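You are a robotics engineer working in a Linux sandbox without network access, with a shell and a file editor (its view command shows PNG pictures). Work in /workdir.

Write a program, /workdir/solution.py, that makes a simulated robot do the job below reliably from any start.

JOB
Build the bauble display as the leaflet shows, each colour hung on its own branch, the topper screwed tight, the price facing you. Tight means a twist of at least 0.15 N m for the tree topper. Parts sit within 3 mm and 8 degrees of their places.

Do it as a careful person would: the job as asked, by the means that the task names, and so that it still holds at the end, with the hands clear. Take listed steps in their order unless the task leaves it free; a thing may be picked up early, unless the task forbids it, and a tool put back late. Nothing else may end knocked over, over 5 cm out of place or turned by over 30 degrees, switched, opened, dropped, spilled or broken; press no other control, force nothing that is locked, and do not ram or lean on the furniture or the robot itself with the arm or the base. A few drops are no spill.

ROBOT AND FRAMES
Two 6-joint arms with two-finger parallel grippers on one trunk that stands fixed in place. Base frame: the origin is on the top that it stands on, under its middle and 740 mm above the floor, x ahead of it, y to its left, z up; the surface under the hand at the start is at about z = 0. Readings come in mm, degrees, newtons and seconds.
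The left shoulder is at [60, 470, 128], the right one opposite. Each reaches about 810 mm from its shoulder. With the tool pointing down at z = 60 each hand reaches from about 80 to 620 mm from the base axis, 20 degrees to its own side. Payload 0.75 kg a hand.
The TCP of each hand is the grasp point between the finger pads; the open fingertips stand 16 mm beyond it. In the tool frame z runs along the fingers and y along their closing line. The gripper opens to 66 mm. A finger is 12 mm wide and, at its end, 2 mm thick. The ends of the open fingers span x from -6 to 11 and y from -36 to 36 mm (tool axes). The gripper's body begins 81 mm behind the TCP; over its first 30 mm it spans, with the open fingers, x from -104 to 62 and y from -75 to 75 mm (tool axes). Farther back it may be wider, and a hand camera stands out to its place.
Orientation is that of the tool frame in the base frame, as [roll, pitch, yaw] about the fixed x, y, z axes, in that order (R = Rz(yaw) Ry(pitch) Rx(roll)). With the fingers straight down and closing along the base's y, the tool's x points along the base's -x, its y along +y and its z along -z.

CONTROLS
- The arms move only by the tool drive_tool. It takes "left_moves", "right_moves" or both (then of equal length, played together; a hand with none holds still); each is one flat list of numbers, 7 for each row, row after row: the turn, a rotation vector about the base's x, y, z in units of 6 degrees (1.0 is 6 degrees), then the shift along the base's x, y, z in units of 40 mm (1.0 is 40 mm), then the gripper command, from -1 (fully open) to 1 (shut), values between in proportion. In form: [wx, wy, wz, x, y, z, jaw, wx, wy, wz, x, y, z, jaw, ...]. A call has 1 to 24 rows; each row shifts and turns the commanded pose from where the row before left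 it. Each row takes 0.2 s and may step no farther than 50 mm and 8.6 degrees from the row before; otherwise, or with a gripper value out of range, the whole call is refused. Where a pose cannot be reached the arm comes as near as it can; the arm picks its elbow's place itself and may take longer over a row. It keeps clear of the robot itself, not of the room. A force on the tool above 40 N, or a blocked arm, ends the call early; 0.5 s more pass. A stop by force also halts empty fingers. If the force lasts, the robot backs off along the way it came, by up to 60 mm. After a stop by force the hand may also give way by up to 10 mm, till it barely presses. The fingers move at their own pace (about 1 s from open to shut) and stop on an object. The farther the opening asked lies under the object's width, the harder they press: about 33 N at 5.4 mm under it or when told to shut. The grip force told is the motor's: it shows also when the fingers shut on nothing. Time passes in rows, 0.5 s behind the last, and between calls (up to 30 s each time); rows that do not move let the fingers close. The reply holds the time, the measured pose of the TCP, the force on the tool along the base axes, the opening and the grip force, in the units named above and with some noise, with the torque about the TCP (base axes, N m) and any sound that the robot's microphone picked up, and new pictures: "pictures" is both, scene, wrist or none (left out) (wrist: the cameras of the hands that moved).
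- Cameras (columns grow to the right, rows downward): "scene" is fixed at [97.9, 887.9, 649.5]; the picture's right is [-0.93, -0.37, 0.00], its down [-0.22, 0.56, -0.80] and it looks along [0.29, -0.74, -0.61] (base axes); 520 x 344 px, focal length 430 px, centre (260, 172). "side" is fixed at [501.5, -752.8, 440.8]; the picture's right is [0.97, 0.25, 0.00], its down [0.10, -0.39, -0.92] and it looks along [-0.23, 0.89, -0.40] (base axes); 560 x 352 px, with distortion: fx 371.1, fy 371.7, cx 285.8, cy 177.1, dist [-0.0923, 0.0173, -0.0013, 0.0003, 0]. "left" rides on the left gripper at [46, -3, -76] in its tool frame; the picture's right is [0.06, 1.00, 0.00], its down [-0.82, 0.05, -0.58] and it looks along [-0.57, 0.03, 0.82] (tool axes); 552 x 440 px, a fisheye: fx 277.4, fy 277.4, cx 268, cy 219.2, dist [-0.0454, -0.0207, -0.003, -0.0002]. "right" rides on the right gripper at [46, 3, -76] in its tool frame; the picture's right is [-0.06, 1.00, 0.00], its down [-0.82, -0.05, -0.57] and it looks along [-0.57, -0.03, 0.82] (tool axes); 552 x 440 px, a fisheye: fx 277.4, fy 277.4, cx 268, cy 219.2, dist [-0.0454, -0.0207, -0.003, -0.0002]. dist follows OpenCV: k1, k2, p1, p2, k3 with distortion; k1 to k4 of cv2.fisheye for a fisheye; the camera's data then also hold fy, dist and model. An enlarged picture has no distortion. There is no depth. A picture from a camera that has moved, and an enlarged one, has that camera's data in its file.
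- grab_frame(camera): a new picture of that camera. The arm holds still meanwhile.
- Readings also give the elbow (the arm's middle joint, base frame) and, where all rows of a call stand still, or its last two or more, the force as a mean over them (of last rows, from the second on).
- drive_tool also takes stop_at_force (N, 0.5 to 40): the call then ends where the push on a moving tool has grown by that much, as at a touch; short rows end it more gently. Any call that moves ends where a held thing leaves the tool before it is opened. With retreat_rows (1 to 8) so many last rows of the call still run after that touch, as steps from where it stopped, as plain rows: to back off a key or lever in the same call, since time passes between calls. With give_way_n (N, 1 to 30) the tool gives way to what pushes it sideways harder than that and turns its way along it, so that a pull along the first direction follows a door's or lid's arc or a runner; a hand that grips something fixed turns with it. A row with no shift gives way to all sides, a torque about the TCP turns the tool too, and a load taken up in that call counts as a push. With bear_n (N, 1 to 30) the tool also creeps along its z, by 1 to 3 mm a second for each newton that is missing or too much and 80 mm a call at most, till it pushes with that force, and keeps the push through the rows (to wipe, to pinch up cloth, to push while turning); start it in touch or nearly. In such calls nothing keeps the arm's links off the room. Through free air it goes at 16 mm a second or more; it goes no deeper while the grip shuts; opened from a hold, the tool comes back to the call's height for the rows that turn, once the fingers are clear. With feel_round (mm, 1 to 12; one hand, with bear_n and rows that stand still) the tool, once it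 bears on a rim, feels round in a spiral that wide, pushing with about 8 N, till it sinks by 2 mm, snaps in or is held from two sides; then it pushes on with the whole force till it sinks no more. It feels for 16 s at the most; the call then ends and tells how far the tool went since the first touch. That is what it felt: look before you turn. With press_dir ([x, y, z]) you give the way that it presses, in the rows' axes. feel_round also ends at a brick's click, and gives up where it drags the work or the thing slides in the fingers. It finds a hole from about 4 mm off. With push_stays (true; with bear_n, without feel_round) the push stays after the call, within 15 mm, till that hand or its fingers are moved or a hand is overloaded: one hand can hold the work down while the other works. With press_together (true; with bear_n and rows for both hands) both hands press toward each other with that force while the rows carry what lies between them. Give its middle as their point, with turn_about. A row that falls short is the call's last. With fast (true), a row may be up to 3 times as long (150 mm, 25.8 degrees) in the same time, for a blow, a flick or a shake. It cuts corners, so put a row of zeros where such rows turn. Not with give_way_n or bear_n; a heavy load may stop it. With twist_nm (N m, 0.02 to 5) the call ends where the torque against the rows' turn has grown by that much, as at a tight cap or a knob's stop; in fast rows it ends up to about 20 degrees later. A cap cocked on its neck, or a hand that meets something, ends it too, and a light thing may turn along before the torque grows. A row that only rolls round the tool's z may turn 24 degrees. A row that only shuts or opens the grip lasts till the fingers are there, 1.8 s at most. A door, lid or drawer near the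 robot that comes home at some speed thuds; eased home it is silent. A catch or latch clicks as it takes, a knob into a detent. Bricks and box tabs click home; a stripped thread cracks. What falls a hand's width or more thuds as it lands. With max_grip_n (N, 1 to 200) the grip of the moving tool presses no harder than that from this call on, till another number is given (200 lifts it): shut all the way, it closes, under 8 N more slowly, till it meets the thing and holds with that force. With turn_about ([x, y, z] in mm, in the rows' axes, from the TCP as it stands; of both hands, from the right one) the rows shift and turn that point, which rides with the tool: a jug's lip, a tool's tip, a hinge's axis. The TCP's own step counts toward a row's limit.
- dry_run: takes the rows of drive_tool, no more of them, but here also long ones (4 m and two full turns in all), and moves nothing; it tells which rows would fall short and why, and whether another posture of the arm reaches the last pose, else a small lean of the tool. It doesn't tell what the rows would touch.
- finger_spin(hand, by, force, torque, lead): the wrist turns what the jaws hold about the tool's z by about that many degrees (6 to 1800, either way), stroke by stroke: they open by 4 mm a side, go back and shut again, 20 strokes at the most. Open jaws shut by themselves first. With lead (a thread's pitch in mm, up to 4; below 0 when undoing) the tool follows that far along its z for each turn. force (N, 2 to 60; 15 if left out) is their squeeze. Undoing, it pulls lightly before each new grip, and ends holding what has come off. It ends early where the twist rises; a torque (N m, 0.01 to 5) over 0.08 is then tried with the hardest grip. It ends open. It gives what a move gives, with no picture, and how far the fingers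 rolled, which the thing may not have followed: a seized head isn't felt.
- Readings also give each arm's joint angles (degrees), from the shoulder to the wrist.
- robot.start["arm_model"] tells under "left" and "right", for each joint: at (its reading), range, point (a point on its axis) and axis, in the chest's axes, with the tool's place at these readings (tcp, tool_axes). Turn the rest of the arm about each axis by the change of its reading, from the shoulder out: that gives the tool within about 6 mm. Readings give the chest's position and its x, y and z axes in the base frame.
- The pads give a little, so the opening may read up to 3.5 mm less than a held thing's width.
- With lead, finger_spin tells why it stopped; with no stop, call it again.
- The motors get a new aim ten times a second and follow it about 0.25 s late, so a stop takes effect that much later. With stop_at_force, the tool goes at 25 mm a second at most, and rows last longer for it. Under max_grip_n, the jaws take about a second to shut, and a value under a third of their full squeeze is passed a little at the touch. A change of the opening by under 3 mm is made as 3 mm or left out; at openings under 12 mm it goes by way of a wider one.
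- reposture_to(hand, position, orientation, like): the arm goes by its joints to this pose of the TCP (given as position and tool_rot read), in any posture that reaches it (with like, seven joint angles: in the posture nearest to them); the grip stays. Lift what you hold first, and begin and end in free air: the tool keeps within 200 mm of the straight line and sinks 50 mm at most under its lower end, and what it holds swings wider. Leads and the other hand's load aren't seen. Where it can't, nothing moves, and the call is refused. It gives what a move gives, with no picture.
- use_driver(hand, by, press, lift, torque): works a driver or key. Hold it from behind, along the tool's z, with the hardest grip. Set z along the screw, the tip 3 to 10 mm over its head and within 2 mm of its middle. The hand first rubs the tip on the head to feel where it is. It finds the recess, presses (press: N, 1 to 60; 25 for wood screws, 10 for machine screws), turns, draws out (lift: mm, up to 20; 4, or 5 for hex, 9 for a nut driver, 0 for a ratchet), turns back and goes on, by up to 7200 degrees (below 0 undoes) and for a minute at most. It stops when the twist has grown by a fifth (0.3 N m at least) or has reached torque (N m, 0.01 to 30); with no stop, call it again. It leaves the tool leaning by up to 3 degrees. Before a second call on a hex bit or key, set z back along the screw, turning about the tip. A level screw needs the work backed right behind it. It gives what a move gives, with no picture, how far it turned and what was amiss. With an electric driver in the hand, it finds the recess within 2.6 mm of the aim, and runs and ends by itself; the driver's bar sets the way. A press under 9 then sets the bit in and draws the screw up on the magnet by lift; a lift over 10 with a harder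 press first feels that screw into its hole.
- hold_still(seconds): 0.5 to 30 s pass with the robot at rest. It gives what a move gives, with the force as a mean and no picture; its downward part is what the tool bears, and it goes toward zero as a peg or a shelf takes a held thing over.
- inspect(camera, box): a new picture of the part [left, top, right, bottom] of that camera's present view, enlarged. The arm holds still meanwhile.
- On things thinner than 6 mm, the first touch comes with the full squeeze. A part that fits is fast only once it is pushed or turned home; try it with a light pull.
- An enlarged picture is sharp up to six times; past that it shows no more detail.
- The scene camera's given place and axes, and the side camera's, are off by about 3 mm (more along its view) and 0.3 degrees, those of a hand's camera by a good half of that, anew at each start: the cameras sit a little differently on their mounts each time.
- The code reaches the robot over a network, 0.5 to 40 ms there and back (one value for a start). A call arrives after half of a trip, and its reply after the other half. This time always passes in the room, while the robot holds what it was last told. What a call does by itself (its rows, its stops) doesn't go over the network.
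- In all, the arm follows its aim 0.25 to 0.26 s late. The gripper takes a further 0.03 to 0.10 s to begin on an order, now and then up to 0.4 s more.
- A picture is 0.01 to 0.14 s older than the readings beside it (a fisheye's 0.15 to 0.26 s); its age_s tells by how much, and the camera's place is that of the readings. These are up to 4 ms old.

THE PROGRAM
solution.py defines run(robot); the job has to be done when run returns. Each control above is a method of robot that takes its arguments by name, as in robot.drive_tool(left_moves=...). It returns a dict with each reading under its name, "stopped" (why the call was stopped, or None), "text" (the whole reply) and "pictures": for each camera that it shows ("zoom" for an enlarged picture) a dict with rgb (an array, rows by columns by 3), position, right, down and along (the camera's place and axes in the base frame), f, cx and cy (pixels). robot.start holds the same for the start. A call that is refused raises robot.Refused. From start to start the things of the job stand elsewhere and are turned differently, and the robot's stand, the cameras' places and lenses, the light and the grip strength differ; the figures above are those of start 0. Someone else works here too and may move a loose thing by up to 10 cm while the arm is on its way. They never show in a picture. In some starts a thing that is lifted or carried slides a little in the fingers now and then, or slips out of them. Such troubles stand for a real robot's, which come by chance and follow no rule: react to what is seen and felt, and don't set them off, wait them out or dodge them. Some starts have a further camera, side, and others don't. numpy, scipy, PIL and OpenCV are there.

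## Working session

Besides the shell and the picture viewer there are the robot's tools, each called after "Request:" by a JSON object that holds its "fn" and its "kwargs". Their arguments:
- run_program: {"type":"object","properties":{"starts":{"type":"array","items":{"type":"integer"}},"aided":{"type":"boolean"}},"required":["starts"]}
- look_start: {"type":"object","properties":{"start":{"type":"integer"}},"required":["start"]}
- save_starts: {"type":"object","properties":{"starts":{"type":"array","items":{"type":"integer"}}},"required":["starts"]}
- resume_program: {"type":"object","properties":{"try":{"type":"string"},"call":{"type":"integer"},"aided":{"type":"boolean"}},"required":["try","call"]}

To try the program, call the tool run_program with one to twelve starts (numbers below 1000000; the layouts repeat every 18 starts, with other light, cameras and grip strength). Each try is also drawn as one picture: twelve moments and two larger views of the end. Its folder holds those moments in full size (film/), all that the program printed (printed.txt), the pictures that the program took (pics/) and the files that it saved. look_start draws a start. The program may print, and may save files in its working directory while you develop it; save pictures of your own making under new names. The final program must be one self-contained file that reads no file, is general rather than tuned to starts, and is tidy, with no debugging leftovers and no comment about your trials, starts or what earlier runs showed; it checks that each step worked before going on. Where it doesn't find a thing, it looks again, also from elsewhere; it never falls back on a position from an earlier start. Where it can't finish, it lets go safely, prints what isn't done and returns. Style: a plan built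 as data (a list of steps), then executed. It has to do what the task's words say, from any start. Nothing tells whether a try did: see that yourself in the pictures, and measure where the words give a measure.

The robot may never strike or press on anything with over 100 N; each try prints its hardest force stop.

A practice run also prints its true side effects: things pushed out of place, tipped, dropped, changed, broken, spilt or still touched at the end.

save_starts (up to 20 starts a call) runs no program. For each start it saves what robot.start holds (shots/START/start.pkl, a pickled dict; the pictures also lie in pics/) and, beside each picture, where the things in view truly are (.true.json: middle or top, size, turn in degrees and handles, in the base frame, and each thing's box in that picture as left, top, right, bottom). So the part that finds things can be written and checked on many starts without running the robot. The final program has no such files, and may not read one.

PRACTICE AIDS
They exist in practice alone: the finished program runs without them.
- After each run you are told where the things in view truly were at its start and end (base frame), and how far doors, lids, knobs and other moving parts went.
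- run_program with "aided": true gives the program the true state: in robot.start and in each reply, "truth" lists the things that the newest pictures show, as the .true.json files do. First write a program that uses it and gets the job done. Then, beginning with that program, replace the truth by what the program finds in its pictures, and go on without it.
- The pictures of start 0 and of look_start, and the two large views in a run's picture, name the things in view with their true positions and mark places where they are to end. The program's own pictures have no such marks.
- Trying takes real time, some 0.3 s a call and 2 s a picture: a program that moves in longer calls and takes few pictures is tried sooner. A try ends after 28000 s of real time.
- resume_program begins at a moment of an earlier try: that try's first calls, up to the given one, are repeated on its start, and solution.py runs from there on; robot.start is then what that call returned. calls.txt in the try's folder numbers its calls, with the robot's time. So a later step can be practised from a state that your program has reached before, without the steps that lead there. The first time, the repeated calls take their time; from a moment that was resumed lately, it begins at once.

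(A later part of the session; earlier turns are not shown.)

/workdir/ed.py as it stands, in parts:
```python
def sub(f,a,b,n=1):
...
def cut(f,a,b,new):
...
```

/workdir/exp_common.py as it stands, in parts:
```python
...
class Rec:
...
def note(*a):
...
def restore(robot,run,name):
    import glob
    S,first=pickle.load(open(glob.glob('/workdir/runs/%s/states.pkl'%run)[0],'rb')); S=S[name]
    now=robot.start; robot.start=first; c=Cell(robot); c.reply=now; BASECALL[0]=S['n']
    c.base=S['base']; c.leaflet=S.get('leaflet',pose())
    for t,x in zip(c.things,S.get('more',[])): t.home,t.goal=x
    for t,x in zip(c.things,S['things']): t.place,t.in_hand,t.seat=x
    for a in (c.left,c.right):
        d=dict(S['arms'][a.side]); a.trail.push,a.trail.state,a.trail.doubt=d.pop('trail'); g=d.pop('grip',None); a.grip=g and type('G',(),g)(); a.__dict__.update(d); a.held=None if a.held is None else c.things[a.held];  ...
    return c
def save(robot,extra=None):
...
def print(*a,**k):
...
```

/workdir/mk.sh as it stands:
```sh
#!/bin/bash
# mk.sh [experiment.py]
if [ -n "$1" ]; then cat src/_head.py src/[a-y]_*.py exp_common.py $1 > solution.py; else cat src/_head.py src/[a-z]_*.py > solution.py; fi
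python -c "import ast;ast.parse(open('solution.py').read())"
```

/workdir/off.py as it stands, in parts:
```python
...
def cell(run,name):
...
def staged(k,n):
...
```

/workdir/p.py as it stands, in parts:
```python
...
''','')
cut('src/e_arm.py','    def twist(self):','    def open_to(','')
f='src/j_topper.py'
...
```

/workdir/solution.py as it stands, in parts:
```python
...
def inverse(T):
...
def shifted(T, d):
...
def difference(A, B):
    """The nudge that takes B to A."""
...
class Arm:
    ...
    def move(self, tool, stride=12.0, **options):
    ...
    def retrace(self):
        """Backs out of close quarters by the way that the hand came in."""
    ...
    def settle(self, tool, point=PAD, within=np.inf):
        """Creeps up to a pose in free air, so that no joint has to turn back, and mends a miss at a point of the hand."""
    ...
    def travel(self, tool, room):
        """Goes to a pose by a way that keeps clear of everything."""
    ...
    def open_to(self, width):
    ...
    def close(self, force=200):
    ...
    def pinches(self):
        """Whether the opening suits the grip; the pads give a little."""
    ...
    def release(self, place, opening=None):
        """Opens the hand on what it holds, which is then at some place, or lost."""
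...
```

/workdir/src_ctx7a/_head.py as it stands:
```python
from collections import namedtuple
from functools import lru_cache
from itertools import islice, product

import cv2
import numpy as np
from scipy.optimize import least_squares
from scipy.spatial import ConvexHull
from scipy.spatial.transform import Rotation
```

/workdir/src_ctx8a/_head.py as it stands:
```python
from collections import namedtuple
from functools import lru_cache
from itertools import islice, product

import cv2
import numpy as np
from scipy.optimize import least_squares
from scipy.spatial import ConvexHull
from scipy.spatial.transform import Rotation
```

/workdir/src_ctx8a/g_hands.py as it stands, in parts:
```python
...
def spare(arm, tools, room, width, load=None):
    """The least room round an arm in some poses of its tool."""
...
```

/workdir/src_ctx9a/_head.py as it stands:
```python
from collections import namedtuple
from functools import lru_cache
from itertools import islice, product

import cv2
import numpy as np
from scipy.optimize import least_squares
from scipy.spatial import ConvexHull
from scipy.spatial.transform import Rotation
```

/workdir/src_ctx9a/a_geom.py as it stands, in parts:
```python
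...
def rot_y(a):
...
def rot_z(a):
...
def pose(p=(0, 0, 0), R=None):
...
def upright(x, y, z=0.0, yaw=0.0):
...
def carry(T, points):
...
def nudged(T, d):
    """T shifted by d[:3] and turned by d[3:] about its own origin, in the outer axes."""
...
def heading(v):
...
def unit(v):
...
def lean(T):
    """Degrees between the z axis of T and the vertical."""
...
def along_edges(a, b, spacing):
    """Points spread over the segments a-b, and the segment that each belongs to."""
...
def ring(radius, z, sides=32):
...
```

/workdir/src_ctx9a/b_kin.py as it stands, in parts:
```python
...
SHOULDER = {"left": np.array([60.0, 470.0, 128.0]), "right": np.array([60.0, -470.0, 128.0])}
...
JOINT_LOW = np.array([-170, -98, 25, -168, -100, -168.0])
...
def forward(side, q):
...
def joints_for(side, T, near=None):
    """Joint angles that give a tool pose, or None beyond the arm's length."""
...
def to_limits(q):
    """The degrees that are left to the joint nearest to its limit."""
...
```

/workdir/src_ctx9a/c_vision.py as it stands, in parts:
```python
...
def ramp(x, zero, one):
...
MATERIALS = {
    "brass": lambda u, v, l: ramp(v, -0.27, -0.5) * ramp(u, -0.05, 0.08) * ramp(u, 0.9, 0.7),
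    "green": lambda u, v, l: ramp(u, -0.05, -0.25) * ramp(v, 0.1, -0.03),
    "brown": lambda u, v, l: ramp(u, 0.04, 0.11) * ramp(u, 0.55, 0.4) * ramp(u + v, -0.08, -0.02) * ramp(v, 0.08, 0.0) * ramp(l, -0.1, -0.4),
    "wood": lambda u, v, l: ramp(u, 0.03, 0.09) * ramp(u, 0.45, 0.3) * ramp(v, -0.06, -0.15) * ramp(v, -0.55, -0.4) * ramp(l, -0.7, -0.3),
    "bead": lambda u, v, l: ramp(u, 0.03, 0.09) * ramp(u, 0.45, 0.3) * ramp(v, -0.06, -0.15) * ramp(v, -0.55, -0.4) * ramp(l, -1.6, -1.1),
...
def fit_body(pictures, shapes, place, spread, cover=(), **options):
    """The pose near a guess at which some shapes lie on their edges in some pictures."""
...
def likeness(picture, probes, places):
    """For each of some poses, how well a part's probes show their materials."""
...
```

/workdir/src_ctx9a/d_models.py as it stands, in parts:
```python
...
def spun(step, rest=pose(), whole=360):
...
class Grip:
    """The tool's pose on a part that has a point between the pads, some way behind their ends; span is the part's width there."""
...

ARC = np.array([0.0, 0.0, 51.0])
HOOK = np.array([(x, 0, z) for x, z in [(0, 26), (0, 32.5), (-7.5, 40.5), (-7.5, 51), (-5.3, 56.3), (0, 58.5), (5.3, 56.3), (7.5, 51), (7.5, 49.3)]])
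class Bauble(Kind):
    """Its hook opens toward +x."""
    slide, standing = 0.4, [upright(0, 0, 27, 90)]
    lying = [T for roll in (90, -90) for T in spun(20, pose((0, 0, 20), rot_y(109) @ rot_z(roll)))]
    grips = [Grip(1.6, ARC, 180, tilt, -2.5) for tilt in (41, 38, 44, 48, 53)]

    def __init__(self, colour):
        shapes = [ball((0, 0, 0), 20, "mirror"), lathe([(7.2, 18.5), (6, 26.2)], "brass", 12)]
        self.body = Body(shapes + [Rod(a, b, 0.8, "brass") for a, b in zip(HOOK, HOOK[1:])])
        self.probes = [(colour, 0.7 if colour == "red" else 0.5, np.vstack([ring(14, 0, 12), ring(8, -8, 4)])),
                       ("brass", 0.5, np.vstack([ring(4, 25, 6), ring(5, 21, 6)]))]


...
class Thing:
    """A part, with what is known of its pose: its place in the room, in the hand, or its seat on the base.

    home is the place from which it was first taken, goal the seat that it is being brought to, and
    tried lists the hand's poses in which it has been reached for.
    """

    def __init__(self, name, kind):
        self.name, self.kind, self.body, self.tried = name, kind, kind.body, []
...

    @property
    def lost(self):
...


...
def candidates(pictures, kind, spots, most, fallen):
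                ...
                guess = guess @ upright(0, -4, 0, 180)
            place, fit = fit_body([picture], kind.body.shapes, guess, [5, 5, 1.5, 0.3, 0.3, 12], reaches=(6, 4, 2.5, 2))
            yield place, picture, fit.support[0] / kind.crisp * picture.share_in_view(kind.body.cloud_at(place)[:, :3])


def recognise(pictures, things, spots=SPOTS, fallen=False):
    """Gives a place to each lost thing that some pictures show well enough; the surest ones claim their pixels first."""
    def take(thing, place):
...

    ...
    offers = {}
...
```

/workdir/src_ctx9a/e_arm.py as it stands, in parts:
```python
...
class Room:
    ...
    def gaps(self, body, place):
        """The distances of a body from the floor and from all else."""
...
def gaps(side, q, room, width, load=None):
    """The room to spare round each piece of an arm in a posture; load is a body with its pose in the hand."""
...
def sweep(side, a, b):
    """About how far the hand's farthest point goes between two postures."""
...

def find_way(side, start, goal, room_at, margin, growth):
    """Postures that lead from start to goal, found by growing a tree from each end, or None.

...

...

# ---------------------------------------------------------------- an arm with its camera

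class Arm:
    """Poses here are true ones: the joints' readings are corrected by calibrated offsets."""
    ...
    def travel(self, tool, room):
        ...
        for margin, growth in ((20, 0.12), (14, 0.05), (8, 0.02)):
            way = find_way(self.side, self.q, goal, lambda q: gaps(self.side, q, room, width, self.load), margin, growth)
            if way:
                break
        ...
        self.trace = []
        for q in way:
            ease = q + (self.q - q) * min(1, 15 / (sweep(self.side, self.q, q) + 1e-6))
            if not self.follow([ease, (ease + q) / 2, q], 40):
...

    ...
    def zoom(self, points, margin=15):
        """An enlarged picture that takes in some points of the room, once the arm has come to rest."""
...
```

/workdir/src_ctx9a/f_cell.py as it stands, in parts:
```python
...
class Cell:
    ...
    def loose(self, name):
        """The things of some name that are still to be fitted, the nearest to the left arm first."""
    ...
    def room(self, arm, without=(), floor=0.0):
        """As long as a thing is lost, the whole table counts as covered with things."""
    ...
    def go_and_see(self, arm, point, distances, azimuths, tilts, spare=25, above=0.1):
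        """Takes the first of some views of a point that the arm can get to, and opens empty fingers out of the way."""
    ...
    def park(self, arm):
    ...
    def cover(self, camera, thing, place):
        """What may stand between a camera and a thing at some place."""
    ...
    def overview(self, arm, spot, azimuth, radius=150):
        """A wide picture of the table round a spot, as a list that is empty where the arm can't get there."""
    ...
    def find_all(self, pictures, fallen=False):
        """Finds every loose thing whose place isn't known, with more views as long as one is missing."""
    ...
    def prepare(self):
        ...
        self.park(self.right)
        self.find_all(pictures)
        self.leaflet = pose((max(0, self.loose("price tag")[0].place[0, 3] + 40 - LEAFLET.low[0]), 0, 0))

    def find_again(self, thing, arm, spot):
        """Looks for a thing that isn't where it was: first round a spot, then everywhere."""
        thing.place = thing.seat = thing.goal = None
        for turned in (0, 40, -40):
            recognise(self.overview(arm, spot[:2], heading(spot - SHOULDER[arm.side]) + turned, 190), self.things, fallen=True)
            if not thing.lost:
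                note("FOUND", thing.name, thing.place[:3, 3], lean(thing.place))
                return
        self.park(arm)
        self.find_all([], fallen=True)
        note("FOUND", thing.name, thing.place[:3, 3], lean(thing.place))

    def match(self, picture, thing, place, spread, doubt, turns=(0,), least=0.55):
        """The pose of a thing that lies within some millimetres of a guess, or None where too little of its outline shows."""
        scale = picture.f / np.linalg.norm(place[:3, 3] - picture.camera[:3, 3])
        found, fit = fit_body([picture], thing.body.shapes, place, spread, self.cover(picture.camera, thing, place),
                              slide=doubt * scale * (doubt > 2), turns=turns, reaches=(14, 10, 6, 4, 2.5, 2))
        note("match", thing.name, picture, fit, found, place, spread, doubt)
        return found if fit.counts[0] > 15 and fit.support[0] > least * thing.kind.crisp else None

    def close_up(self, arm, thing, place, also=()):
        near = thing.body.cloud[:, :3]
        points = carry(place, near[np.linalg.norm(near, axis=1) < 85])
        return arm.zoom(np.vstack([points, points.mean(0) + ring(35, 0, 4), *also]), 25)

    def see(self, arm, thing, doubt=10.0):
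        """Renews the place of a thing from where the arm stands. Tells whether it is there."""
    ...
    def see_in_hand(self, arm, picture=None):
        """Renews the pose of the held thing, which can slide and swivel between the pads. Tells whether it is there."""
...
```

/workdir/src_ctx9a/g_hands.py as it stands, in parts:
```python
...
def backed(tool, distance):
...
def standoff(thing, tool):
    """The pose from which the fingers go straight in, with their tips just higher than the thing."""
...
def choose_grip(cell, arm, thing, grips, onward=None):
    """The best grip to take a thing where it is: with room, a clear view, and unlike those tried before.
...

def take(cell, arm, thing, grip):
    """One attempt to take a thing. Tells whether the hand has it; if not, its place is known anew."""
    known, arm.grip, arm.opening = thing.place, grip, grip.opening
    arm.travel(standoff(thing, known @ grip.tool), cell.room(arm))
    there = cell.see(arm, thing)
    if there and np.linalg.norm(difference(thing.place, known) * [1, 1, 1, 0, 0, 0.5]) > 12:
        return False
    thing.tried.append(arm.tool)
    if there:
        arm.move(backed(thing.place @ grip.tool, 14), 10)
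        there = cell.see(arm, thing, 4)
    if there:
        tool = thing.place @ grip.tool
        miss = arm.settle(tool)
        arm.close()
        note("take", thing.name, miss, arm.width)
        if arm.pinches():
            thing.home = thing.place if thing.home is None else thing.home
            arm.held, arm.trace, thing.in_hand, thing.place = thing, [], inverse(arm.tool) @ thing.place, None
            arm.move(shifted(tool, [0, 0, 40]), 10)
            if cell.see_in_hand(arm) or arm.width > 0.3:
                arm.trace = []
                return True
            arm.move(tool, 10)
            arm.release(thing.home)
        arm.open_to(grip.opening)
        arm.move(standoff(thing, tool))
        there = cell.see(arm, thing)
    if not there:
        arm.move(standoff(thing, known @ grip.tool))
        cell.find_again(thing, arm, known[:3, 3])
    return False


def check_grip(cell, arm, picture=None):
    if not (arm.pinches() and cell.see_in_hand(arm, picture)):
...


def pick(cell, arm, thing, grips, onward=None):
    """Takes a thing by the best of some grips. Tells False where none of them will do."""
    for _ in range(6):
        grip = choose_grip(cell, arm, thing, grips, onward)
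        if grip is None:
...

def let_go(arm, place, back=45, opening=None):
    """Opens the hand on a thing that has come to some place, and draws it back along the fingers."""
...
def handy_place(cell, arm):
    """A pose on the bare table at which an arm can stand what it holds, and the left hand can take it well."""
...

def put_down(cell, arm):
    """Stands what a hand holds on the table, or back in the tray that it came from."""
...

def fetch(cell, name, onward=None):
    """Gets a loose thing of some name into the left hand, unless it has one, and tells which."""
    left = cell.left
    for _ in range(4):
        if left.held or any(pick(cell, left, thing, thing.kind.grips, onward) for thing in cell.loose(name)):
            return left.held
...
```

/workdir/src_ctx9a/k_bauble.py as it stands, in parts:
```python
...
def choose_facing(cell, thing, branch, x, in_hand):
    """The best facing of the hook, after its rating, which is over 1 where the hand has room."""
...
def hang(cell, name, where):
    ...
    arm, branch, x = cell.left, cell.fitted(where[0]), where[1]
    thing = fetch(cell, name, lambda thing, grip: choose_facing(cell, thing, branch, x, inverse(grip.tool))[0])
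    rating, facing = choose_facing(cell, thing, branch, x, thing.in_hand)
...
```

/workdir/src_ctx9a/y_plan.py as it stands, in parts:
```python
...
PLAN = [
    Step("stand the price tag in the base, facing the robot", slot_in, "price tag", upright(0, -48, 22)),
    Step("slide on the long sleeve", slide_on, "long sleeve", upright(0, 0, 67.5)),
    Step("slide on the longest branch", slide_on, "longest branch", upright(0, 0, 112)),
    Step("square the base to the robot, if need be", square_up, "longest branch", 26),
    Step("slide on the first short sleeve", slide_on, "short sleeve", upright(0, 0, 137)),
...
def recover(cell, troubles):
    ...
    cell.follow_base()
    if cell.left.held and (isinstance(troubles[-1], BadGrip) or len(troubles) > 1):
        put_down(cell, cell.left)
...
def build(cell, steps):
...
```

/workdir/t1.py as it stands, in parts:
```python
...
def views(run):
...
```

```bash
cd /workdir && cat > e1.py <<'E'
from ed import *
# --- take
cut('src/g_hands.py','def take(cell','def check_grip','''def take(cell, arm, thing, grip):
    """One attempt to take a thing. Tells whether the hand has it; if not, its place is known anew."""
    known, arm.grip, arm.opening = thing.place, grip, grip.opening
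    start = standoff(thing, known @ grip.tool)
    arm.travel(start, cell.room(arm))
    for doubt, back, within in ((10, 14, 3), (4, 0, 1.8)):
        if not cell.see(arm, thing, doubt):
            break
        if np.linalg.norm(difference(thing.place, known) * [1, 1, 1, 2, 2, 0.5]) > 26 - back:
            arm.retrace()
            return False
        miss = arm.settle(backed(thing.place @ grip.tool, back), within=within)
    else:
        known, tool = thing.place, thing.place @ grip.tool
        arm.close(thing.kind.squeeze if grip.span > 35 else 200)
        note("take", thing.name, miss, arm.width)
        if arm.pinches():
            thing.home = known if np.linalg.norm(difference(known, thing.home)) < 15 else thing.home
            arm.held, arm.trace, thing.in_hand, thing.place = thing, [], inverse(arm.tool) @ known, None
            arm.move(shifted(tool, [0, 0, 40]), 10)
            if cell.see_in_hand(arm) or arm.width > 0.3:
                arm.trace = []
                thing.tried.append(start)
                return True
            arm.move(tool, 10)
            arm.release(known)
        arm.open_to(grip.opening)
    thing.tried.append(start)
    arm.move(start)
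    cell.find_again(thing, arm, known[:3, 3])
    return False


''')
sub('src/g_hands.py','arm.close(thing.kind.squeeze if grip.span > 35 else 200)','arm.close()')
sub('src/f_cell.py','''        self.find_all(pictures)
''','''        self.find_all(pictures)
        for thing in self.things:
            thing.home = thing.place
''')
sub('src/d_models.py','home is the place from which it was first taken','home is the place where it was laid out')
sub('exp_common.py',"a.trail.push,a.trail.state,a.trail.doubt=d.pop('trail');","tr=d.pop('trail'); a.trail.push,a.trail.state,a.trail.doubt=tr if tr[1].shape==(18,) else (tr[0],np.r_[tr[1].T.ravel(),np.zeros(6)],a.trail.doubt);")
E
python e1.py; sed -n '/^class Trail/,$p' runs/036_start906/solution.py | sed -n 1,22p; cat dev.py | head -30
```

```text
class Trail:
    """How an arm's joints trail their commands: they sag under its weight and lag by their friction.

    A Kalman filter for each joint learns an offset of the command and a factor on the friction.
    """
    FRICTION = np.array([0.15, 0.5, 0.5, 0.14, 0.24, 0.19])
    FRICTION_PER_SAG = np.array([0, 0.5, 0.3, 0.3, 0.3, 0])
    SOFTNESS = np.array([[0, 0, 0], [1.1, 0.68, 0.4], [0, 0.33, 0.2], [0, 0, 0.4], [0, 0, 0.5], [0, 0, 0]]) / 300

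    def __init__(self, side):
        self.side, self.push = side, np.zeros(6)
        self.state, self.doubt = np.tile([0.0, 1.0], (6, 1)), np.tile(np.diag([0.09, 0.09]), (6, 1, 1))

    def terms(self, q):
        tool, points, axes = chain(self.side, q)
        links = np.array([points[2] - points[1], points[3] - points[2], tool[:3, 3] - points[3]])
        sag = (self.SOFTNESS * (axes @ np.cross(links, [0, 0, -1]).T)).sum(1)
        return sag, np.c_[np.ones(6), (self.FRICTION + self.FRICTION_PER_SAG * np.abs(sag)) * self.push]

    def aim(self, q):
        """The pose to command so that the joints, pushed as they are now, come to rest at q."""
        sag, terms = self.terms(q)
import pickle,glob,os,sys
import numpy as np
np.set_printoptions(precision=2,suppress=True,linewidth=170)
def load(*names):
    g=sys._getframe(1).f_globals
    for n in ('_head',)+names: 
        f=glob.glob(f'/workdir/src/{n}*.py')[0]; exec(compile(open(f).read(),f,'exec'),g)
def log(run): return pickle.load(open(glob.glob(f'/workdir/runs/{run}/log.pkl')[0],'rb'))
def draw(fit,k=0,scale=1,gain=1.2):
    import cv2
    pics=[]
    for o in fit.outlines:
        if not any(o.picture is p for p in pics): pics.append(o.picture)
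    pic=pics[k]; im=cv2.resize(np.clip(pic.colour*gain,0,255).astype(np.uint8),None,fx=scale,fy=scale,interpolation=cv2.INTER_CUBIC)
    P=fit.places(fit.x); i=0
    for o,pl in zip(fit.outlines,P):
        n=len(o.uv)
        if o.picture is pic:
            for (u,v),f in zip(o.pixels(pl),fit.found[i:i+n]): cv2.circle(im,(int(((u+.5)*scale-.5)*16),int(((v+.5)*scale-.5)*16)),14,(0,255,255) if f else (255,0,255),-1,cv2.LINE_AA,4)
        i+=n
    return im
def campose(p):
    from scipy.spatial.transform import Rotation
    T=np.eye(4); T[:3,3]=p['position']; T[:3,:3]=Rotation.from_matrix(np.array([p['right'],p['down'],p['along']]).T).as_matrix(); return T
def raw(d):
    import cv2
    return d if d['rgb'].ndim==3 else dict(d,rgb=cv2.imdecode(d['rgb'],1))
def pics(run):
    import sys
    G=sys._getframe(1).f_globals
```

```bash
cd /workdir && cat > e1.py <<'E'
from ed import *
f='src/g_hands.py'
sub(f,'''    arm.travel(start, cell.room(arm))
    for doubt''','''    arm.travel(start, cell.room(arm))
    thing.tried.append(start)
    for doubt''')
sub(f,'''            arm.retrace()
            return False''','''            thing.tried.pop()
            arm.retrace()
            return False''')
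sub(f,'''                thing.tried.append(start)
                return True''','''                return True''')
sub(f,'''    thing.tried.append(start)
    arm.move(start)''','''    arm.move(start)''')
cut(f,'def put_down(','def fetch(','''def from_above(place):
    """The grips on a ball at some place in which the fingers point downward and close about level."""
    return [grip for grip in Bauble.loose_grips if place[2] @ grip.tool[:, 2] < -0.62 and abs(place[2] @ grip.tool[:, 1]) < 0.25]


def nesting(cell, thing):
    """For a bauble that the left hand holds by its ball, a function of its pose in the hand.

    It tells how near to upright the hand can leave it in its seat in the tray, in degrees, and in which pose.
    """
    arm, home, room = cell.left, thing.home, cell.room(cell.left, [thing])
    tools = np.array([tool for grip in from_above(home) for tool in [home @ grip.tool]
                      if arm.spare([tool, backed(tool, 45), shifted(tool, [0, 0, 40])], room, grip.opening) > 3])

    def best(in_hand):
        places = tools.reshape(-1, 4, 4) @ in_hand
        costs = [np.linalg.norm(difference(place, home)[3:] * [1, 1, 0.3]) for place in places]
        return next(((costs[k], places[k]) for k in np.argsort(costs) if min(room.gaps(thing.body, places[k])) > 3), (np.inf, home))

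    return best


def put_down(cell, arm):
    """Stands what a hand holds on the table, or back in the tray that it came from."""
    thing, arm.held.goal = arm.held, None
    if arm.grip in Bauble.loose_grips:
        place = pose(thing.home[:3, 3], nesting(cell, thing)(thing.in_hand)[1][:3, :3])
    else:
        place = thing.home if isinstance(thing.kind, (Bauble, Tag)) else handy_place(cell, arm)
    note("dry", arm.side[0], thing.name, place[:2, 3].round(), round(heading(place[:, 0])), round(lean(place)))
    arm.travel(shifted(place, [0, 0, 35]) @ inverse(thing.in_hand), cell.room(arm))
    cell.see_in_hand(arm)
    arm.settle(shifted(place, [0, 0, 5]) @ inverse(thing.in_hand), within=2)
    arm.move(shifted(place, [0, 0, -1.5]) @ inverse(thing.in_hand), 3, free=False)
    let_go(arm, place)
    if isinstance(thing.kind, Bauble):
        cell.find_again(thing, arm, place[:3, 3])


def stand_up(cell, thing):
    """Takes a bauble by its ball and sets it in the tray, as upright as one grip allows. Tells whether it could."""
    best = nesting(cell, thing)
    costs = {grip: best(inverse(grip.tool))[0] for grip in from_above(thing.place)}
    for worst in (8, 16, 30, 45, 60, 80, 100):
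        if pick(cell, cell.left, thing, [grip for grip in costs if costs[grip] < worst]):
            put_down(cell, cell.left)
            return True
    return False


def relay(cell, thing):
    """Has either hand stand a thing where the left one can take it well. Tells whether one could."""
    if isinstance(thing.kind, Bauble):
        return stand_up(cell, thing)
    for arm, other in ((cell.right, cell.left), (cell.left, cell.right))[::1 if thing.place[1, 3] < 50 else -1]:
        cell.park(other)
        if pick(cell, arm, thing, thing.kind.loose_grips):
            put_down(cell, arm)
            cell.park(cell.right)
            thing.tried = []
            return True
    return False


''')
sub(f,'''    for _ in range(4):
        if left.held or any''','''    for _ in range(6):
        if left.held or any''')
f='src/d_models.py'
sub(f,'''    lying = [T for roll in (90, -90) for T in spun(20, pose((0, 0, 20), rot_y(109) @ rot_z(roll)))]
    grips = [Grip(1.6, ARC, 180, tilt, -2.5) for tilt in (41, 38, 44, 48, 53)]
''','''    lying = [T for (tilt, z), roll in product(((107, 20), (78, 27), (50, 27), (25, 27)), (90, -90))
             for T in spun(20, pose((0, 0, z), rot_y(tilt) @ rot_z(roll)))]
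    grips = [Grip(1.6, ARC, 180, tilt, -2.5) for tilt in (41, 38, 44, 48, 53)]
    loose_grips = [Grip(40, (0, 0, 0), 0, 0, 8, frame=T) for T in ANY_WAY[:6000]]
''')
sub(f,'''ARC = np.array(''','''ANY_WAY = np.array([pose(R=R) for R in Rotation.random(40000, random_state=0).as_matrix()])
ARC = np.array(''')
sub(f,'''            place, fit = fit_body([picture], kind.body.shapes, guess, [5, 5, 1.5, 0.3, 0.3, 12], reaches=(6, 4, 2.5, 2))
''','''            spread = [5, 5, 1.5, 0.3, 0.3, 12] if rests is kind.standing else [8, 8, 8, 4, 4, 12]
            place, fit = fit_body([picture], kind.body.shapes, guess, spread, reaches=(6, 4, 2.5, 2))
''')
f='src/f_cell.py'
cut(f,'    def find_again(','    def match(','''    def find_again(self, thing, arm, spot):
        """Looks for a thing that isn't where it was: first round a spot, then everywhere."""
        thing.place = thing.seat = thing.goal = None
        for turned in (0, 40, -40):
            if thing.lost:
                recognise(self.overview(arm, spot[:2], heading(spot - SHOULDER[arm.side]) + turned, 190), self.things, fallen=True)
        if thing.lost:
            self.park(arm)
            self.find_all([], fallen=True)
        note("FOUND", thing.name, thing.place[:3, 3], lean(thing.place))
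        if isinstance(thing.kind, Bauble):
            self.study(thing)

    def study(self, thing):
        """Finds how a bauble is turned, which may be any way, by its hook in two close views."""
        arm, centre, pictures = self.left, thing.place[:3, 3], []
        for turned in (20, -20):
            azimuths = heading(centre - SHOULDER["left"]) + turned * np.array([1, 2, 3, 0.4])
            if self.go_and_see(arm, centre, (200, 250, 300, 360), azimuths, (0, 20), 12, 0.25):
                pictures.append(arm.zoom(centre + np.vstack([ring(60, -15, 8), ring(40, 60, 8)]), 5))
        found, fit = fit_hook(pictures, thing, [part for picture in pictures for part in self.cover(picture.camera, thing, thing.place)])
        note("study", pictures, fit, difference(found, thing.place), lean(found))
        thing.place = found

''')
sub('src/d_models.py','''def recognise(''','''def fit_hook(pictures, thing, cover):
    """The pose of a bauble whose ball is about where it is thought to be, and its fit."""
    places = pose(thing.place[:3, 3]) @ ANY_WAY[ANY_WAY[:, 2, 2] > -0.6]
    wire = along_edges(np.vstack([(0, 0, 20), HOOK[:-1]]), HOOK, 3.0)[0]
    score = np.prod([likeness(picture, [("near brass", 1, wire)], places) for picture in pictures], axis=0)
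    fits = []
    for _ in range(6):
        guess = places[score.argmax()]
        score[(places[:, :3, :3] * guess[:3, :3]).sum((1, 2)) > 1 + 2 * np.cos(np.radians(35))] = 0
        fits.append(fit_body(pictures, thing.body.shapes, guess, [4, 4, 4, 6, 6, 6], cover, reaches=(14, 10, 6, 4, 2.5, 2)))
    return max(fits, key=lambda found: np.dot(found[1].support, found[1].counts))


def recognise(''')
sub('src/c_vision.py','''    "green":''','''    "near brass": lambda u, v, l: ramp(cv2.GaussianBlur(MATERIALS["brass"](u, v, l), (0, 0), 5), 0, 0.3),
    "green":''')
sub('src/y_plan.py','(isinstance(troubles[-1], BadGrip) or len(troubles) > 1):','(isinstance(troubles[-1], BadGrip) or len(troubles) > 1 or cell.left.grip not in cell.left.held.kind.grips):')
sub('src/k_bauble.py','lambda thing, grip: choose_facing(cell, thing, branch, x, inverse(grip.tool))[0])','lambda thing, grip: lean(thing.place) < 20 and choose_facing(cell, thing, branch, x, inverse(grip.tool))[0])')
E
python e1.py; ./mk.sh full.py; cat > t58.py <<'E'
# kinematic: fallen baubles -> number of relays
from off import *
import time
rng=np.random.default_rng(int(sys.argv[1]))
for n in range(int(sys.argv[2])):
    k=rng.integers(18); c=staged(k,10)
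    for t in c.things: t.home=t.place
    B=[t for nm in ('red','gold','blue','pink') for t in c.loose(nm+' bauble')]
    last=rng.choice([4,4,6,8,10]); i=rng.integers(0 if last==4 else last-2,last); th=B[i]
    for t in B[:last]:
        if t is not th: t.place=shifted(t.place,[2000,0,0])
    while True:
        th.place=upright(rng.uniform(170,480),rng.uniform(-60,330),20,rng.uniform(0,360))@pose(R=rot_y(107)@rot_z(rng.choice([90,-90])))
        if c.room(c.left,[th]).gaps(th.body,th.place)[1]>2: break
    out=[k,last,th.place[:2,3].round(),round(heading(th.place[:,2])),'rel',carry(inverse(c.base),th.place[:3,3])[:2].round()]; t0=time.time()
    for it in range(5):
        if lean(th.place)<20 and choose_grip(c,c.left,th,th.kind.grips): out.append('OK'); break
        best=nesting(c,th); costs={g:best(inverse(g.tool)) for g in from_above(th.place)}
        for w in (8,16,30,45,60,80,100):
            g=choose_grip(c,c.left,th,[g for g in costs if costs[g][0]<w])
            if g: break
        else: out.append('NOGRIP'); break
        th.place=costs[g][1]; out.append((round(costs[g][0]),round(lean(th.place))))
    print(*out,'%.0fs'%(time.time()-t0),flush=True)
E
export OMP_NUM_THREADS=1 OPENBLAS_NUM_THREADS=1; cut -c1-330 dryd/out.txt | tail -n +7; timeout 500 python t58.py 0 6
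```

```text
6 calls 623 rows 3073 94s r longest branch [200. 100.] 160 | r long branch [ 260. -200.] 120 | r short branch [ 320. -200.] 120 | r shortest branch [ 380. -170.] 120 | re 6 90 | re 7 90 | re 9 90 | re 10 90 | go 10 -90 | go 10 -90 | bl 10 90 | bl 10 90 | pi 10 -90 | pi 10 -90
15 8 [183. -54.] -67 rel [ 153. -205.] (55, 52) (0, 0) OK 37s
11 10 [423. -59.] -51 rel [189. 122.] (90, 90) (13, 12) OK 42s
0 8 [224. 277.] -165 rel [-142. -130.] (13, 11) OK 20s
5 6 [179. -12.] -119 rel [ 131. -215.] (41, 37) (8, 6) OK 31s
11 4 [289. 329.] -7 rel [-155. -102.] (43, 43) (15, 15) OK 16s
12 10 [446. 304.] 129 rel [-170.   40.] (14, 10) OK 17s
```

```bash
cd /workdir && cat > drop.py <<'E'
RES=('036_start720','s12'); UPTO=22; SEED=1
WHICH=lambda t:'bauble' in t.name
DROPPED=set(); ARMED=[0]; DICE=np.random.default_rng(SEED)
_tr=Arm.travel; _dr=Arm.drive
def _drop(s):
    DROPPED.add(s.held); ARMED[0]=0; note('DROP',s.held.name,(s.tool@s.held.in_hand)[:3,3])
    s.opening=s.grip.opening; _dr(s,[],3); s.opening=0; _dr(s,[],1); _dr(s,[],3)
def travel(s,tool,room):
    ARMED[0]=bool(s.held and WHICH(s.held) and s.held not in DROPPED)
    _tr(s,tool,room)
    if ARMED[0]: _drop(s)
def drive(s,aims,rest=0,**o):
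    if ARMED[0] and len(aims)>3 and DICE.random()<0.6:
        _dr(s,aims[:DICE.integers(2,len(aims))]); _drop(s)
    return _dr(s,aims,rest,**o)
Arm.travel=travel; Arm.drive=drive
def run(robot):
    robot=Rec(robot)
    try:
        if RES:
            c=restore(robot,*RES); n=0 if RES[1]=='ready' else int(RES[1][1:])
            for t in c.things: t.home=t.place if t.home is None else t.home
        else: c,n=Cell(robot),0
        del PLAN[UPTO:]
        build(c,list(PLAN[n:]))
    except Exception: print(traceback.format_exc()[-700:])
    finally: save(robot)
E
./mk.sh drop.py; grep "mark s12" runs/036_start*/notes.txt
```

```text
runs/036_start1018/notes.txt:710 == mark s12
runs/036_start103/notes.txt:948 == mark s12
runs/036_start1238/notes.txt:791 == mark s12
runs/036_start1347/notes.txt:790 == mark s12
runs/036_start218/notes.txt:849 == mark s12
runs/036_start327/notes.txt:800 == mark s12
runs/036_start551/notes.txt:739 == mark s12
runs/036_start674/notes.txt:761 == mark s12
runs/036_start720/notes.txt:736 == mark s12
runs/036_start833/notes.txt:776 == mark s12
runs/036_start906/notes.txt:790 == mark s12
```

Request:
{"fn": "resume_program", "kwargs": {"try": "036_start720", "call": 736}}

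```text
start 720: the program ran to its end; ended at 1931 s after 603 calls; force stops 0; side effects: dtree bauble on the floor; picture: runs/037_start720/film.png
truly, at the start (base frame, mm): marble base middle [373.0, 154.0, 141.0], turned -82.0 degrees; long sleeve middle [444.0, -2.0, 38.0], turned -101.0 degrees; longest branch middle [346.0, -242.0, 7.0], turned 13.0 degrees; hooked bauble middle [256.0, 486.0, 47.0], turned -98.0 degrees; hooked bauble middle [307.0, 418.0, 47.0], turned -98.0 degrees; hooked bauble middle [299.0, 359.0, 47.0], turned -98.0 degrees; hooked bauble middle [434.0, 462.0, 47.0], turned -98.0 degrees; short sleeve middle [158.0, 228.0, 18.0], turned -79.0 degrees; long branch middle [376.0, -155.0, 7.0], turned -4.0 degrees; hooked bauble middle [240.0, 367.0, 47.0], turned -98.0 degrees; hooked bauble middle [375.0, 470.0, 47.0], turned -98.0 degrees; short sleeve middle [355.0, 278.0, 18.0], turned -93.0 degrees; short branch middle [357.0, -102.0, 7.0], turned -1.0 degrees; hooked bauble middle [315.0, 478.0, 47.0], turned -98.0 degrees; hooked bauble middle [359.0, 351.0, 47.0], turned -98.0 degrees; short sleeve middle [401.0, 270.0, 18.0], turned -54.0 degrees
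truly, at the end (base frame, mm): marble base middle [373.0, 154.0, 141.0], turned -82.0 degrees; long sleeve middle [373.0, 153.0, 68.0], turned -97.0 degrees; longest branch middle [373.0, 153.0, 112.0], turned 98.0 degrees; hooked bauble middle [290.0, 1017.0, -725.0], turned -81.0 degrees; hooked bauble middle [307.0, 418.0, 47.0], turned -98.0 degrees; hooked bauble middle [299.0, 359.0, 47.0], turned -98.0 degrees; hooked bauble middle [434.0, 462.0, 47.0], turned -98.0 degrees; short sleeve middle [373.0, 153.0, 137.0], turned 30.0 degrees; long branch middle [373.0, 153.0, 162.0], turned -172.0 degrees; hooked bauble middle [239.0, 367.0, 47.0], turned -98.0 degrees; hooked bauble middle [374.0, 470.0, 47.0], turned -98.0 degrees; short sleeve middle [372.0, 153.0, 187.0], turned -138.0 degrees; short branch middle [373.0, 153.0, 212.0], turned -81.0 degrees; hooked bauble middle [318.0, 476.0, 47.0], turned -98.0 degrees; hooked bauble middle [358.0, 351.0, 47.0], turned -98.0 degrees; short sleeve middle [373.0, 153.0, 237.0], turned 39.0 degrees
hang a red bauble on the longest branch, 65 mm from the post: the red bauble has slipped out of the left hand
hang a red bauble on the longest branch, 65 mm from the post: not found: red bauble
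hang a red bauble on the longest branch, 65 mm from the post: not found: red bauble
hang a red bauble on the longest branch, 65 mm from the post: not found: red bauble
hang a red bauble on the longest branch, 65 mm from the post: not found: red bauble
hang a red bauble on the longest branch, 65 mm from the post: not found: red bauble
Stopped: it has gone wrong too often
Not done: hang a red bauble on the longest branch, 65 mm from the post
```

```bash
cd /workdir; head -20 runs/037_start720/notes.txt | cut -c1-170; cut -c1-330 dryd/out.txt | tail -n +8; pgrep -af dry.py; grep -n -B6 -A4 "slipped" runs/036_start906/notes.txt | cut -c1-150
```

```text
739 match red bauble pic2 sup 0.78/244 [0.1 0.3 -0.0 -0.7 -0.1 -2.6]
744 match red bauble pic3 sup 0.79/280 [-0.3 -0.4 0.2 -0.3 0.0 1.0]
749 take red bauble [-0.3 -0.6 -0.4] 0.9
752 match red bauble pic4 sup 0.65/202 [-0.6 -0.2 -0.0 -0.2 0.5 -0.1]
752 dry re 5 90
753 DROP red bauble [317.6 485.8 247.5]
755 TROUBLE the red bauble has slipped out of the left hand
758 base in sup 0.79/72 [368.5 161.4] -81.3
762 view base pic6 sup 0.95/117 [-0.1 -0.6 0.4 -0.0 -0.0 -0.0]
766 match red bauble pic7 sup 0.06/224 [-3.6 -0.9 -2.9 -0.0 0.0 -0.0]
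771 match red bauble pic8 sup 0.01/177 [-0.4 0.7 0.4 -2.9 -1.5 -0.1]
777 match red bauble pic9 sup 0.14/229 [-0.1 -1.6 -1.9 0.0 0.0 0.0]
777 MISS None
884 TROUBLE not found: red bauble
887 base in sup 0.44/72 [367.5 161.4] -82.6
890 view base pic42 sup 0.97/117 [0.0 0.6 0.8 -0.0 -0.0 -0.0]
890 MISS None
997 TROUBLE not found: red bauble
1000 base in sup 0.46/72 [367.6 161.3] -82.1
1003 view base pic75 sup 0.93/117 [-0.1 -0.1 0.5 -0.0 -0.0 0.0]
7 calls 650 rows 3107 160s r longest branch [ 170. -200.] 80 | r long branch [ 170. -200.] 80 | r short branch [ 320. -200.] 120 | r shortest branch [ 320. -200.] 120 | re 6 90 | re 6 90 | re 9 90 | re 9 90 | go 10 -90 | go 10 -90 | bl 10 90 | bl 9 90 | pi 10 -90 | pi 10 -90
8 calls 610 rows 3045 132s r longest branch [ 170. -170.] 60 | r long branch [ 290. -200.] 120 | r short branch [ 320. -200.] 120 | re 6 90 | re 6 90 | re 9 90 | re 9 90 | go 9 -90 | go 10 -90 | bl 10 90 | bl 9 90 | pi 10 -90 | pi 10 -90
9 calls 626 rows 2984 157s r longest branch [ 170. -110.] 60 | r long branch [ 260. -200.] 120 | r shortest branch [ 320. -200.] 120 | re 7 90 | re 7 90 | re 9 90 | re 10 90 | go 10 -90 | go 10 -90 | bl 10 -90 | bl 10 -90 | pi 10 -90 | pi 10 -90
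10 calls 604 rows 2916 118s r longest branch [ 170. -140.] 60 | r long branch [ 290. -200.] 120 | re 7 90 | re 7 90 | re 9 90 | re 10 90 | go 9 -90 | go 10 -90 | bl 10 -90 | bl 10 -90 | pi 10 90 | pi 10 90
11 calls 587 rows 2733 77s r longest branch [ 170. -170.] 80 | r long branch [ 260. -200.] 120 | re 7 90 | re 7 90 | re 10 90 | re 10 90 | go 9 -90 | go 10 -90 | bl 10 -90 | bl 10 -90 | pi 10 -90 | pi 10 -90
12 calls 618 rows 2923 87s r longest branch [ 170. -200.] 80 | r long branch [ 290. -200.] 120 | r short branch [ 320. -200.] 120 | re 6 90 | re 7 90 | re 9 90 | re 10 90 | go 10 -90 | go 10 -90 | bl 10 90 | bl 10 90 | pi 10 -90 | pi 10 -90
13 calls 625 rows 3032 106s r longest branch [ 170. -200.] 80 | r long branch [ 170. -200.] 80 | r shortest branch [ 320. -200.] -60 | re 6 90 | re 7 90 | re 9 90 | re 10 90 | go 10 -90 | go 10 -90 | bl 10 -90 | bl 10 -90 | pi 10 90 | pi 10 90
14 calls 612 rows 2994 99s r longest branch [ 170. -110.] 40 | r long branch [ 170. -200.] 80 | r shortest branch [ 320. -200.] -60 | re 7 90 | re 7 90 | re 9 90 | re 10 90 | go 10 -90 | go 10 -90 | bl 10 -90 | bl 10 -90 | pi 10 90 | pi 10 90
15 calls 633 rows 3036 102s r longest branch [ 170. -170.] 80 | r long branch [ 170. -170.] 80 | r short branch [ 320. -200.] 120 | r shortest branch [ 320. -200.] 120 | re 6 90 | re 5 90 | re 9 90 | re 8 90 | go 10 -90 | go 10 -90 | bl 10 90 | bl 9 90 | pi 10 -90 | pi 10 -90
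16 calls 635 rows 3036 83s r longest branch [ 230. -200.] 120 | r long branch [ 260. -200.] 120 | r short branch [ 320. -200.] 120 | r shortest branch [ 320. -200.] 100 | re 7 90 | re 7 90 | re 10 90 | re 10 90 | go 9 -90 | go 9 -90 | bl 10 90 | bl 10 90 | pi 10 -90 | pi 9 -90
17 calls 610 rows 2834 79s r longest branch [200. -50.] 20 | r long branch [ 260. -200.] 120 | r shortest branch [350. -80.] 0 | re 6 90 | re 7 90 | re 9 90 | re 10 90 | go 10 -90 | go 10 -90 | bl 10 -90 | bl 10 -90 | pi 10 90 | pi 10 90
375-969 == mark s16
376-978 match gold bauble pic159 sup 0.85/241 [0.1 -0.3 0.3 0.2 -0.1 -0.9]
377-981 match gold bauble pic160 sup 0.88/241 [-0.1 0.0 -0.1 0.5 -0.0 0.1]
378-986 take gold bauble [0.9 -0.7 0.4] 1.0
379-989 match gold bauble pic161 sup 0.73/201 [0.6 -0.6 -0.1 -0.7 -0.6 -0.0]
380-989 dry go 10 90
381:991 TROUBLE the gold bauble has slipped out of the left hand
382-994 base in sup 0.40/50 [398.6 166.0] -80.4
383-995 base in sup 0.75/76 [402.2 151.7] -81.5
384-1000 view base pic164 sup 0.82/107 [0.1 0.3 0.1 0.0 -0.0 0.1]
385-1004 match gold bauble pic165 sup 1.00/3 [-0.1 0.8 0.0 0.0 -0.0 0.0]
```

View /workdir/runs/037_start720/film.png

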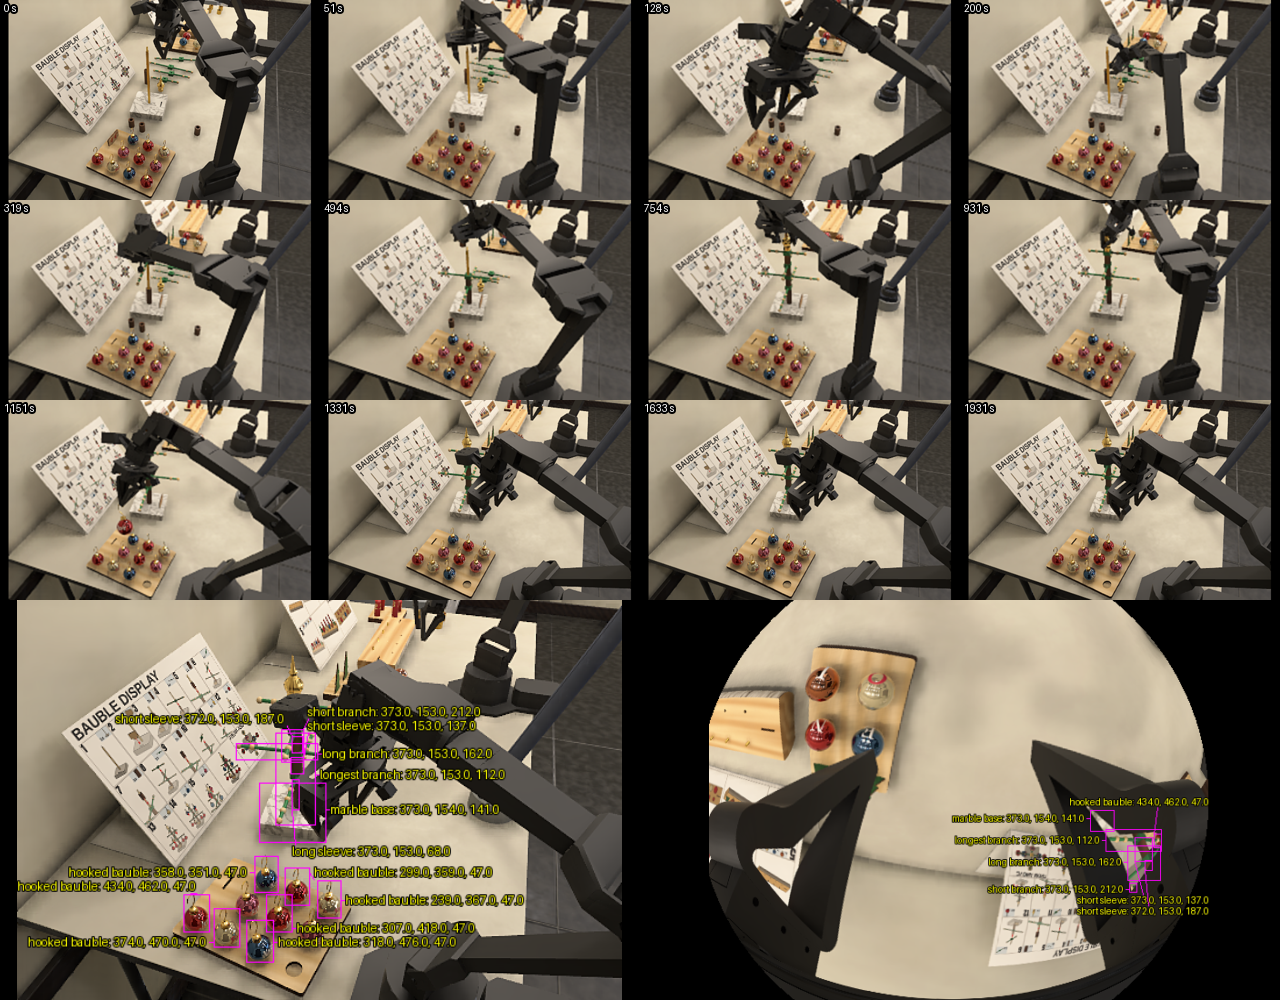

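```bash
cd /workdir && cat > e1.py <<'E'
from ed import *
f='src/e_arm.py'
cut(f,'def find_way(','# ---------------------------------------------------------------- an arm with','''class Route:
    """Finds postures that lead from a start to a goal. The room to spare has to grow with the distance from them, up to a margin."""

    def __init__(self, side, start, goal, room_at, margin, growth):
        self.side, self.start, self.goal, self.room_at, self.margin, self.growth = side, start, goal, room_at, margin, growth
        self.ends, self.dice = [(end, room_at(end) - 1.5) for end in (start, goal)], np.random.default_rng(0)

    def clear(self, q):
        needed = [np.minimum(spare + 0.3 * far, max(spare.min(), 2) + self.growth * far)
                  for end, spare in self.ends for far in [sweep(self.side, end, q)]]
        return np.all(self.room_at(q) >= np.minimum(self.margin, np.minimum(*needed)))

    def free(self, *way):
        steps = np.vstack([np.linspace(a, b, 2 + int(sweep(self.side, a, b) / 14))[1:] for a, b in zip(way, way[1:])])
        return all(map(self.clear, steps[np.argsort(np.arange(len(steps)) * 0.618 % 1)]))

    def stray(self, near, size, drift):
        """A posture at random round another one, or None."""
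        q = joints_for(self.side, nudged(forward(self.side, near), size * self.dice.normal([*drift, 0, 0, 0], [40, 40, 40, 8, 8, 8])), near)
        return q if to_limits(q) > 4 and q[2] > JOINT_LOW[2] + 10 else None

    def branch(self, tree, q):
        for way in sorted(tree, key=lambda way: np.abs(way[-1] - q) @ [6, 6, 6, 3, 3, 2])[:2]:
            if self.free(way[-1], q):
                tree.append(way + [q])
                return tree[-1]

    def find(self):
        """A way, found by growing a tree from each end, or None."""
        if self.free(self.start, self.goal):
            return [self.start, self.goal]
        trees = [[self.start]], [[self.goal]]
        for k in range(700):
            near = self.start + (self.goal - self.start) * self.dice.choice([0, 1, self.dice.random()])
            drift = 25 * unit(SHOULDER[self.side] - forward(self.side, near)[:3, 3]) + [0, 0, 35]
            q = self.stray(near, 0.3 + self.dice.random() * min(3, k / 25), drift)
            ways = [self.branch(tree, q) for tree in trees] if q is not None and self.room_at(q).min() > self.margin / 2 else [None]
            if all(ways):
                way = ways[0] + ways[1][-2::-1]
                for i in range(len(way) - 2, 0, -1):
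                    if self.free(way[i - 1], way[i + 1]):
                        del way[i]
                return way

    def lowered(self, way):
        """A shorter and lower way, on which a load would have less far to fall."""
        def cost(*way):
            return sum(sweep(self.side, a, b) * (forward(self.side, a)[2, 3] ** 2 + forward(self.side, b)[2, 3] ** 2) for a, b in zip(way, way[1:]))

        way = [q for a, b in zip(way, way[1:]) for q in (a, (a + b) / 2)] + way[-1:]
        for size, i in product(np.linspace(1, 0.3, 60), range(1, len(way) - 1)):
            q = self.stray(way[i], size, (0, 0, -10))
            if q is not None and cost(way[i - 1], q, way[i + 1]) < 0.98 * cost(*way[i - 1:i + 2]) and self.free(way[i - 1], q, way[i + 1]):
                way[i] = q
        return way


''')
sub(f,'''            way = find_way(self.side, self.q, goal, lambda q: gaps(self.side, q, room, width, self.load), margin, growth)
''','''            route = Route(self.side, self.q, goal, lambda q: gaps(self.side, q, room, width, self.load), margin, growth)
            way = route.find()
''')
sub(f,'''        for q in way:
            ease''','''        if self.held and len(way) > 2:
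            was = max(forward(self.side, q)[2, 3] for q in way)
            way = route.lowered(way)
            note("dry", "way", round(was), [round(forward(self.side, q)[2, 3]) for q in way])
        for q in way[1:]:
            ease''')
E
python e1.py; ./mk.sh full.py; export OMP_NUM_THREADS=1 OPENBLAS_NUM_THREADS=1; timeout 570 python dry.py 0 3
```

```text
0 calls 741 rows 3184 176s way 283 [70, 72, 74, 139, 173, 179, 78, 85, 84, 86, 71] | way 388 [112, 202, 322, 376, 364] | r longest branch [ 170. -200.] 80 0 | way 372 [65, 94, 247, 304, 326, 317, 313] | way 325 [72, 59, 57, 64, 168, 312, 325] | r long branch [ 260. -200.] 120 0 | way 338 [65, 101, 317, 324, 312] | way 351 [72, 53, 58, 77, 90, 191, 331, 331, 325] | way 454 [64, 81, 96, 250, 238, 335, 312] | way 357 [72, 76, 80, 190, 281, 332, 325] | way 371 [63, 124, 197, 276, 323, 324, 312] | r topper [350. -20.] -20 0 | way 385 [76, 133, 206, 285, 305, 349, 327] | re 6 90 | way 450 [133, 129, 148, 230, 142] | re 7 90 | way 435 [134, 104, 204, 165, 231, 177, 199, 199, 208, 137, 152, 145, 142] | re 9 90 | way 387 [134, 138, 124, 117, 155, 198, 200, 256, 143] | re 10 90 | way 435 [135, 109, 101, 102, 98, 122, 127, 110, 222, 251, 276, 264, 260, 245, 215, 180, 147, 145, 142] | go 10 -90 | way 221 [133, 143, 124, 135, 182, 129, 117, 122, 186, 206, 192] | go 10 -90 | way 192 [135, 139, 131, 109, 192] | bl 10 -90 | way 273 [133, 113, 119, 116, 104, 105, 111, 116, 140, 242, 242] | bl 10 -90 | way 242 [135, 111, 109, 175, 242] | pi 10 90 | way 293 [134, 130, 120, 166, 293] | pi 10 90 | way 319 [134, 133, 137, 151, 193, 263, 272, 309, 293]
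3 calls 734 rows 3151 181s way 226 [71, 73, 75, 100, 164, 158, 105, 84, 94, 85, 71] | way 389 [114, 94, 99, 224, 289, 313, 350, 366, 364] | r longest branch [ 170. -170.] 80 0 | way 435 [64, 63, 229, 320, 345, 327, 313] | way 351 [72, 74, 60, 77, 173, 293, 325] | r long branch [ 170. -170.] 80 0 | way 338 [65, 92, 317, 324, 312] | way 351 [72, 65, 164, 219, 266, 330, 325] | way 342 [64, 109, 277, 311, 327, 327, 312] | way 384 [72, 96, 130, 150, 178, 240, 292, 344, 325] | r shortest branch [ 320. -200.] -60 0 | way 344 [64, 55, 60, 233, 330, 329, 312] | way 371 [74, 94, 126, 210, 294, 328, 343, 339, 327] | re 2 -86 | way 207 [134, 120, 99, 194, 143] | re 7 90 | way 328 [134, 96, 175, 207, 113, 133, 111, 114, 115, 116, 142] | re 7 -90 | way 361 [134, 120, 124, 245, 143] | re 10 90 | way 323 [134, 136, 136, 110, 109, 131, 110, 114, 114, 115, 142] | go 10 -90 | way 221 [134, 158, 193, 206, 207, 206, 192] | go 10 -90 | way 201 [135, 135, 142, 186, 160, 145, 137, 180, 192] | bl 10 -90 | way 392 [133, 126, 241, 233, 275, 277, 228, 240, 242] | bl 10 -90 | way 244 [134, 133, 110, 110, 244, 243, 242] | pi 10 90 | way 293 [135, 136, 126, 215, 293] | pi 10 90 | way 319 [134, 141, 254, 265, 276, 271, 281, 294, 293]
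```

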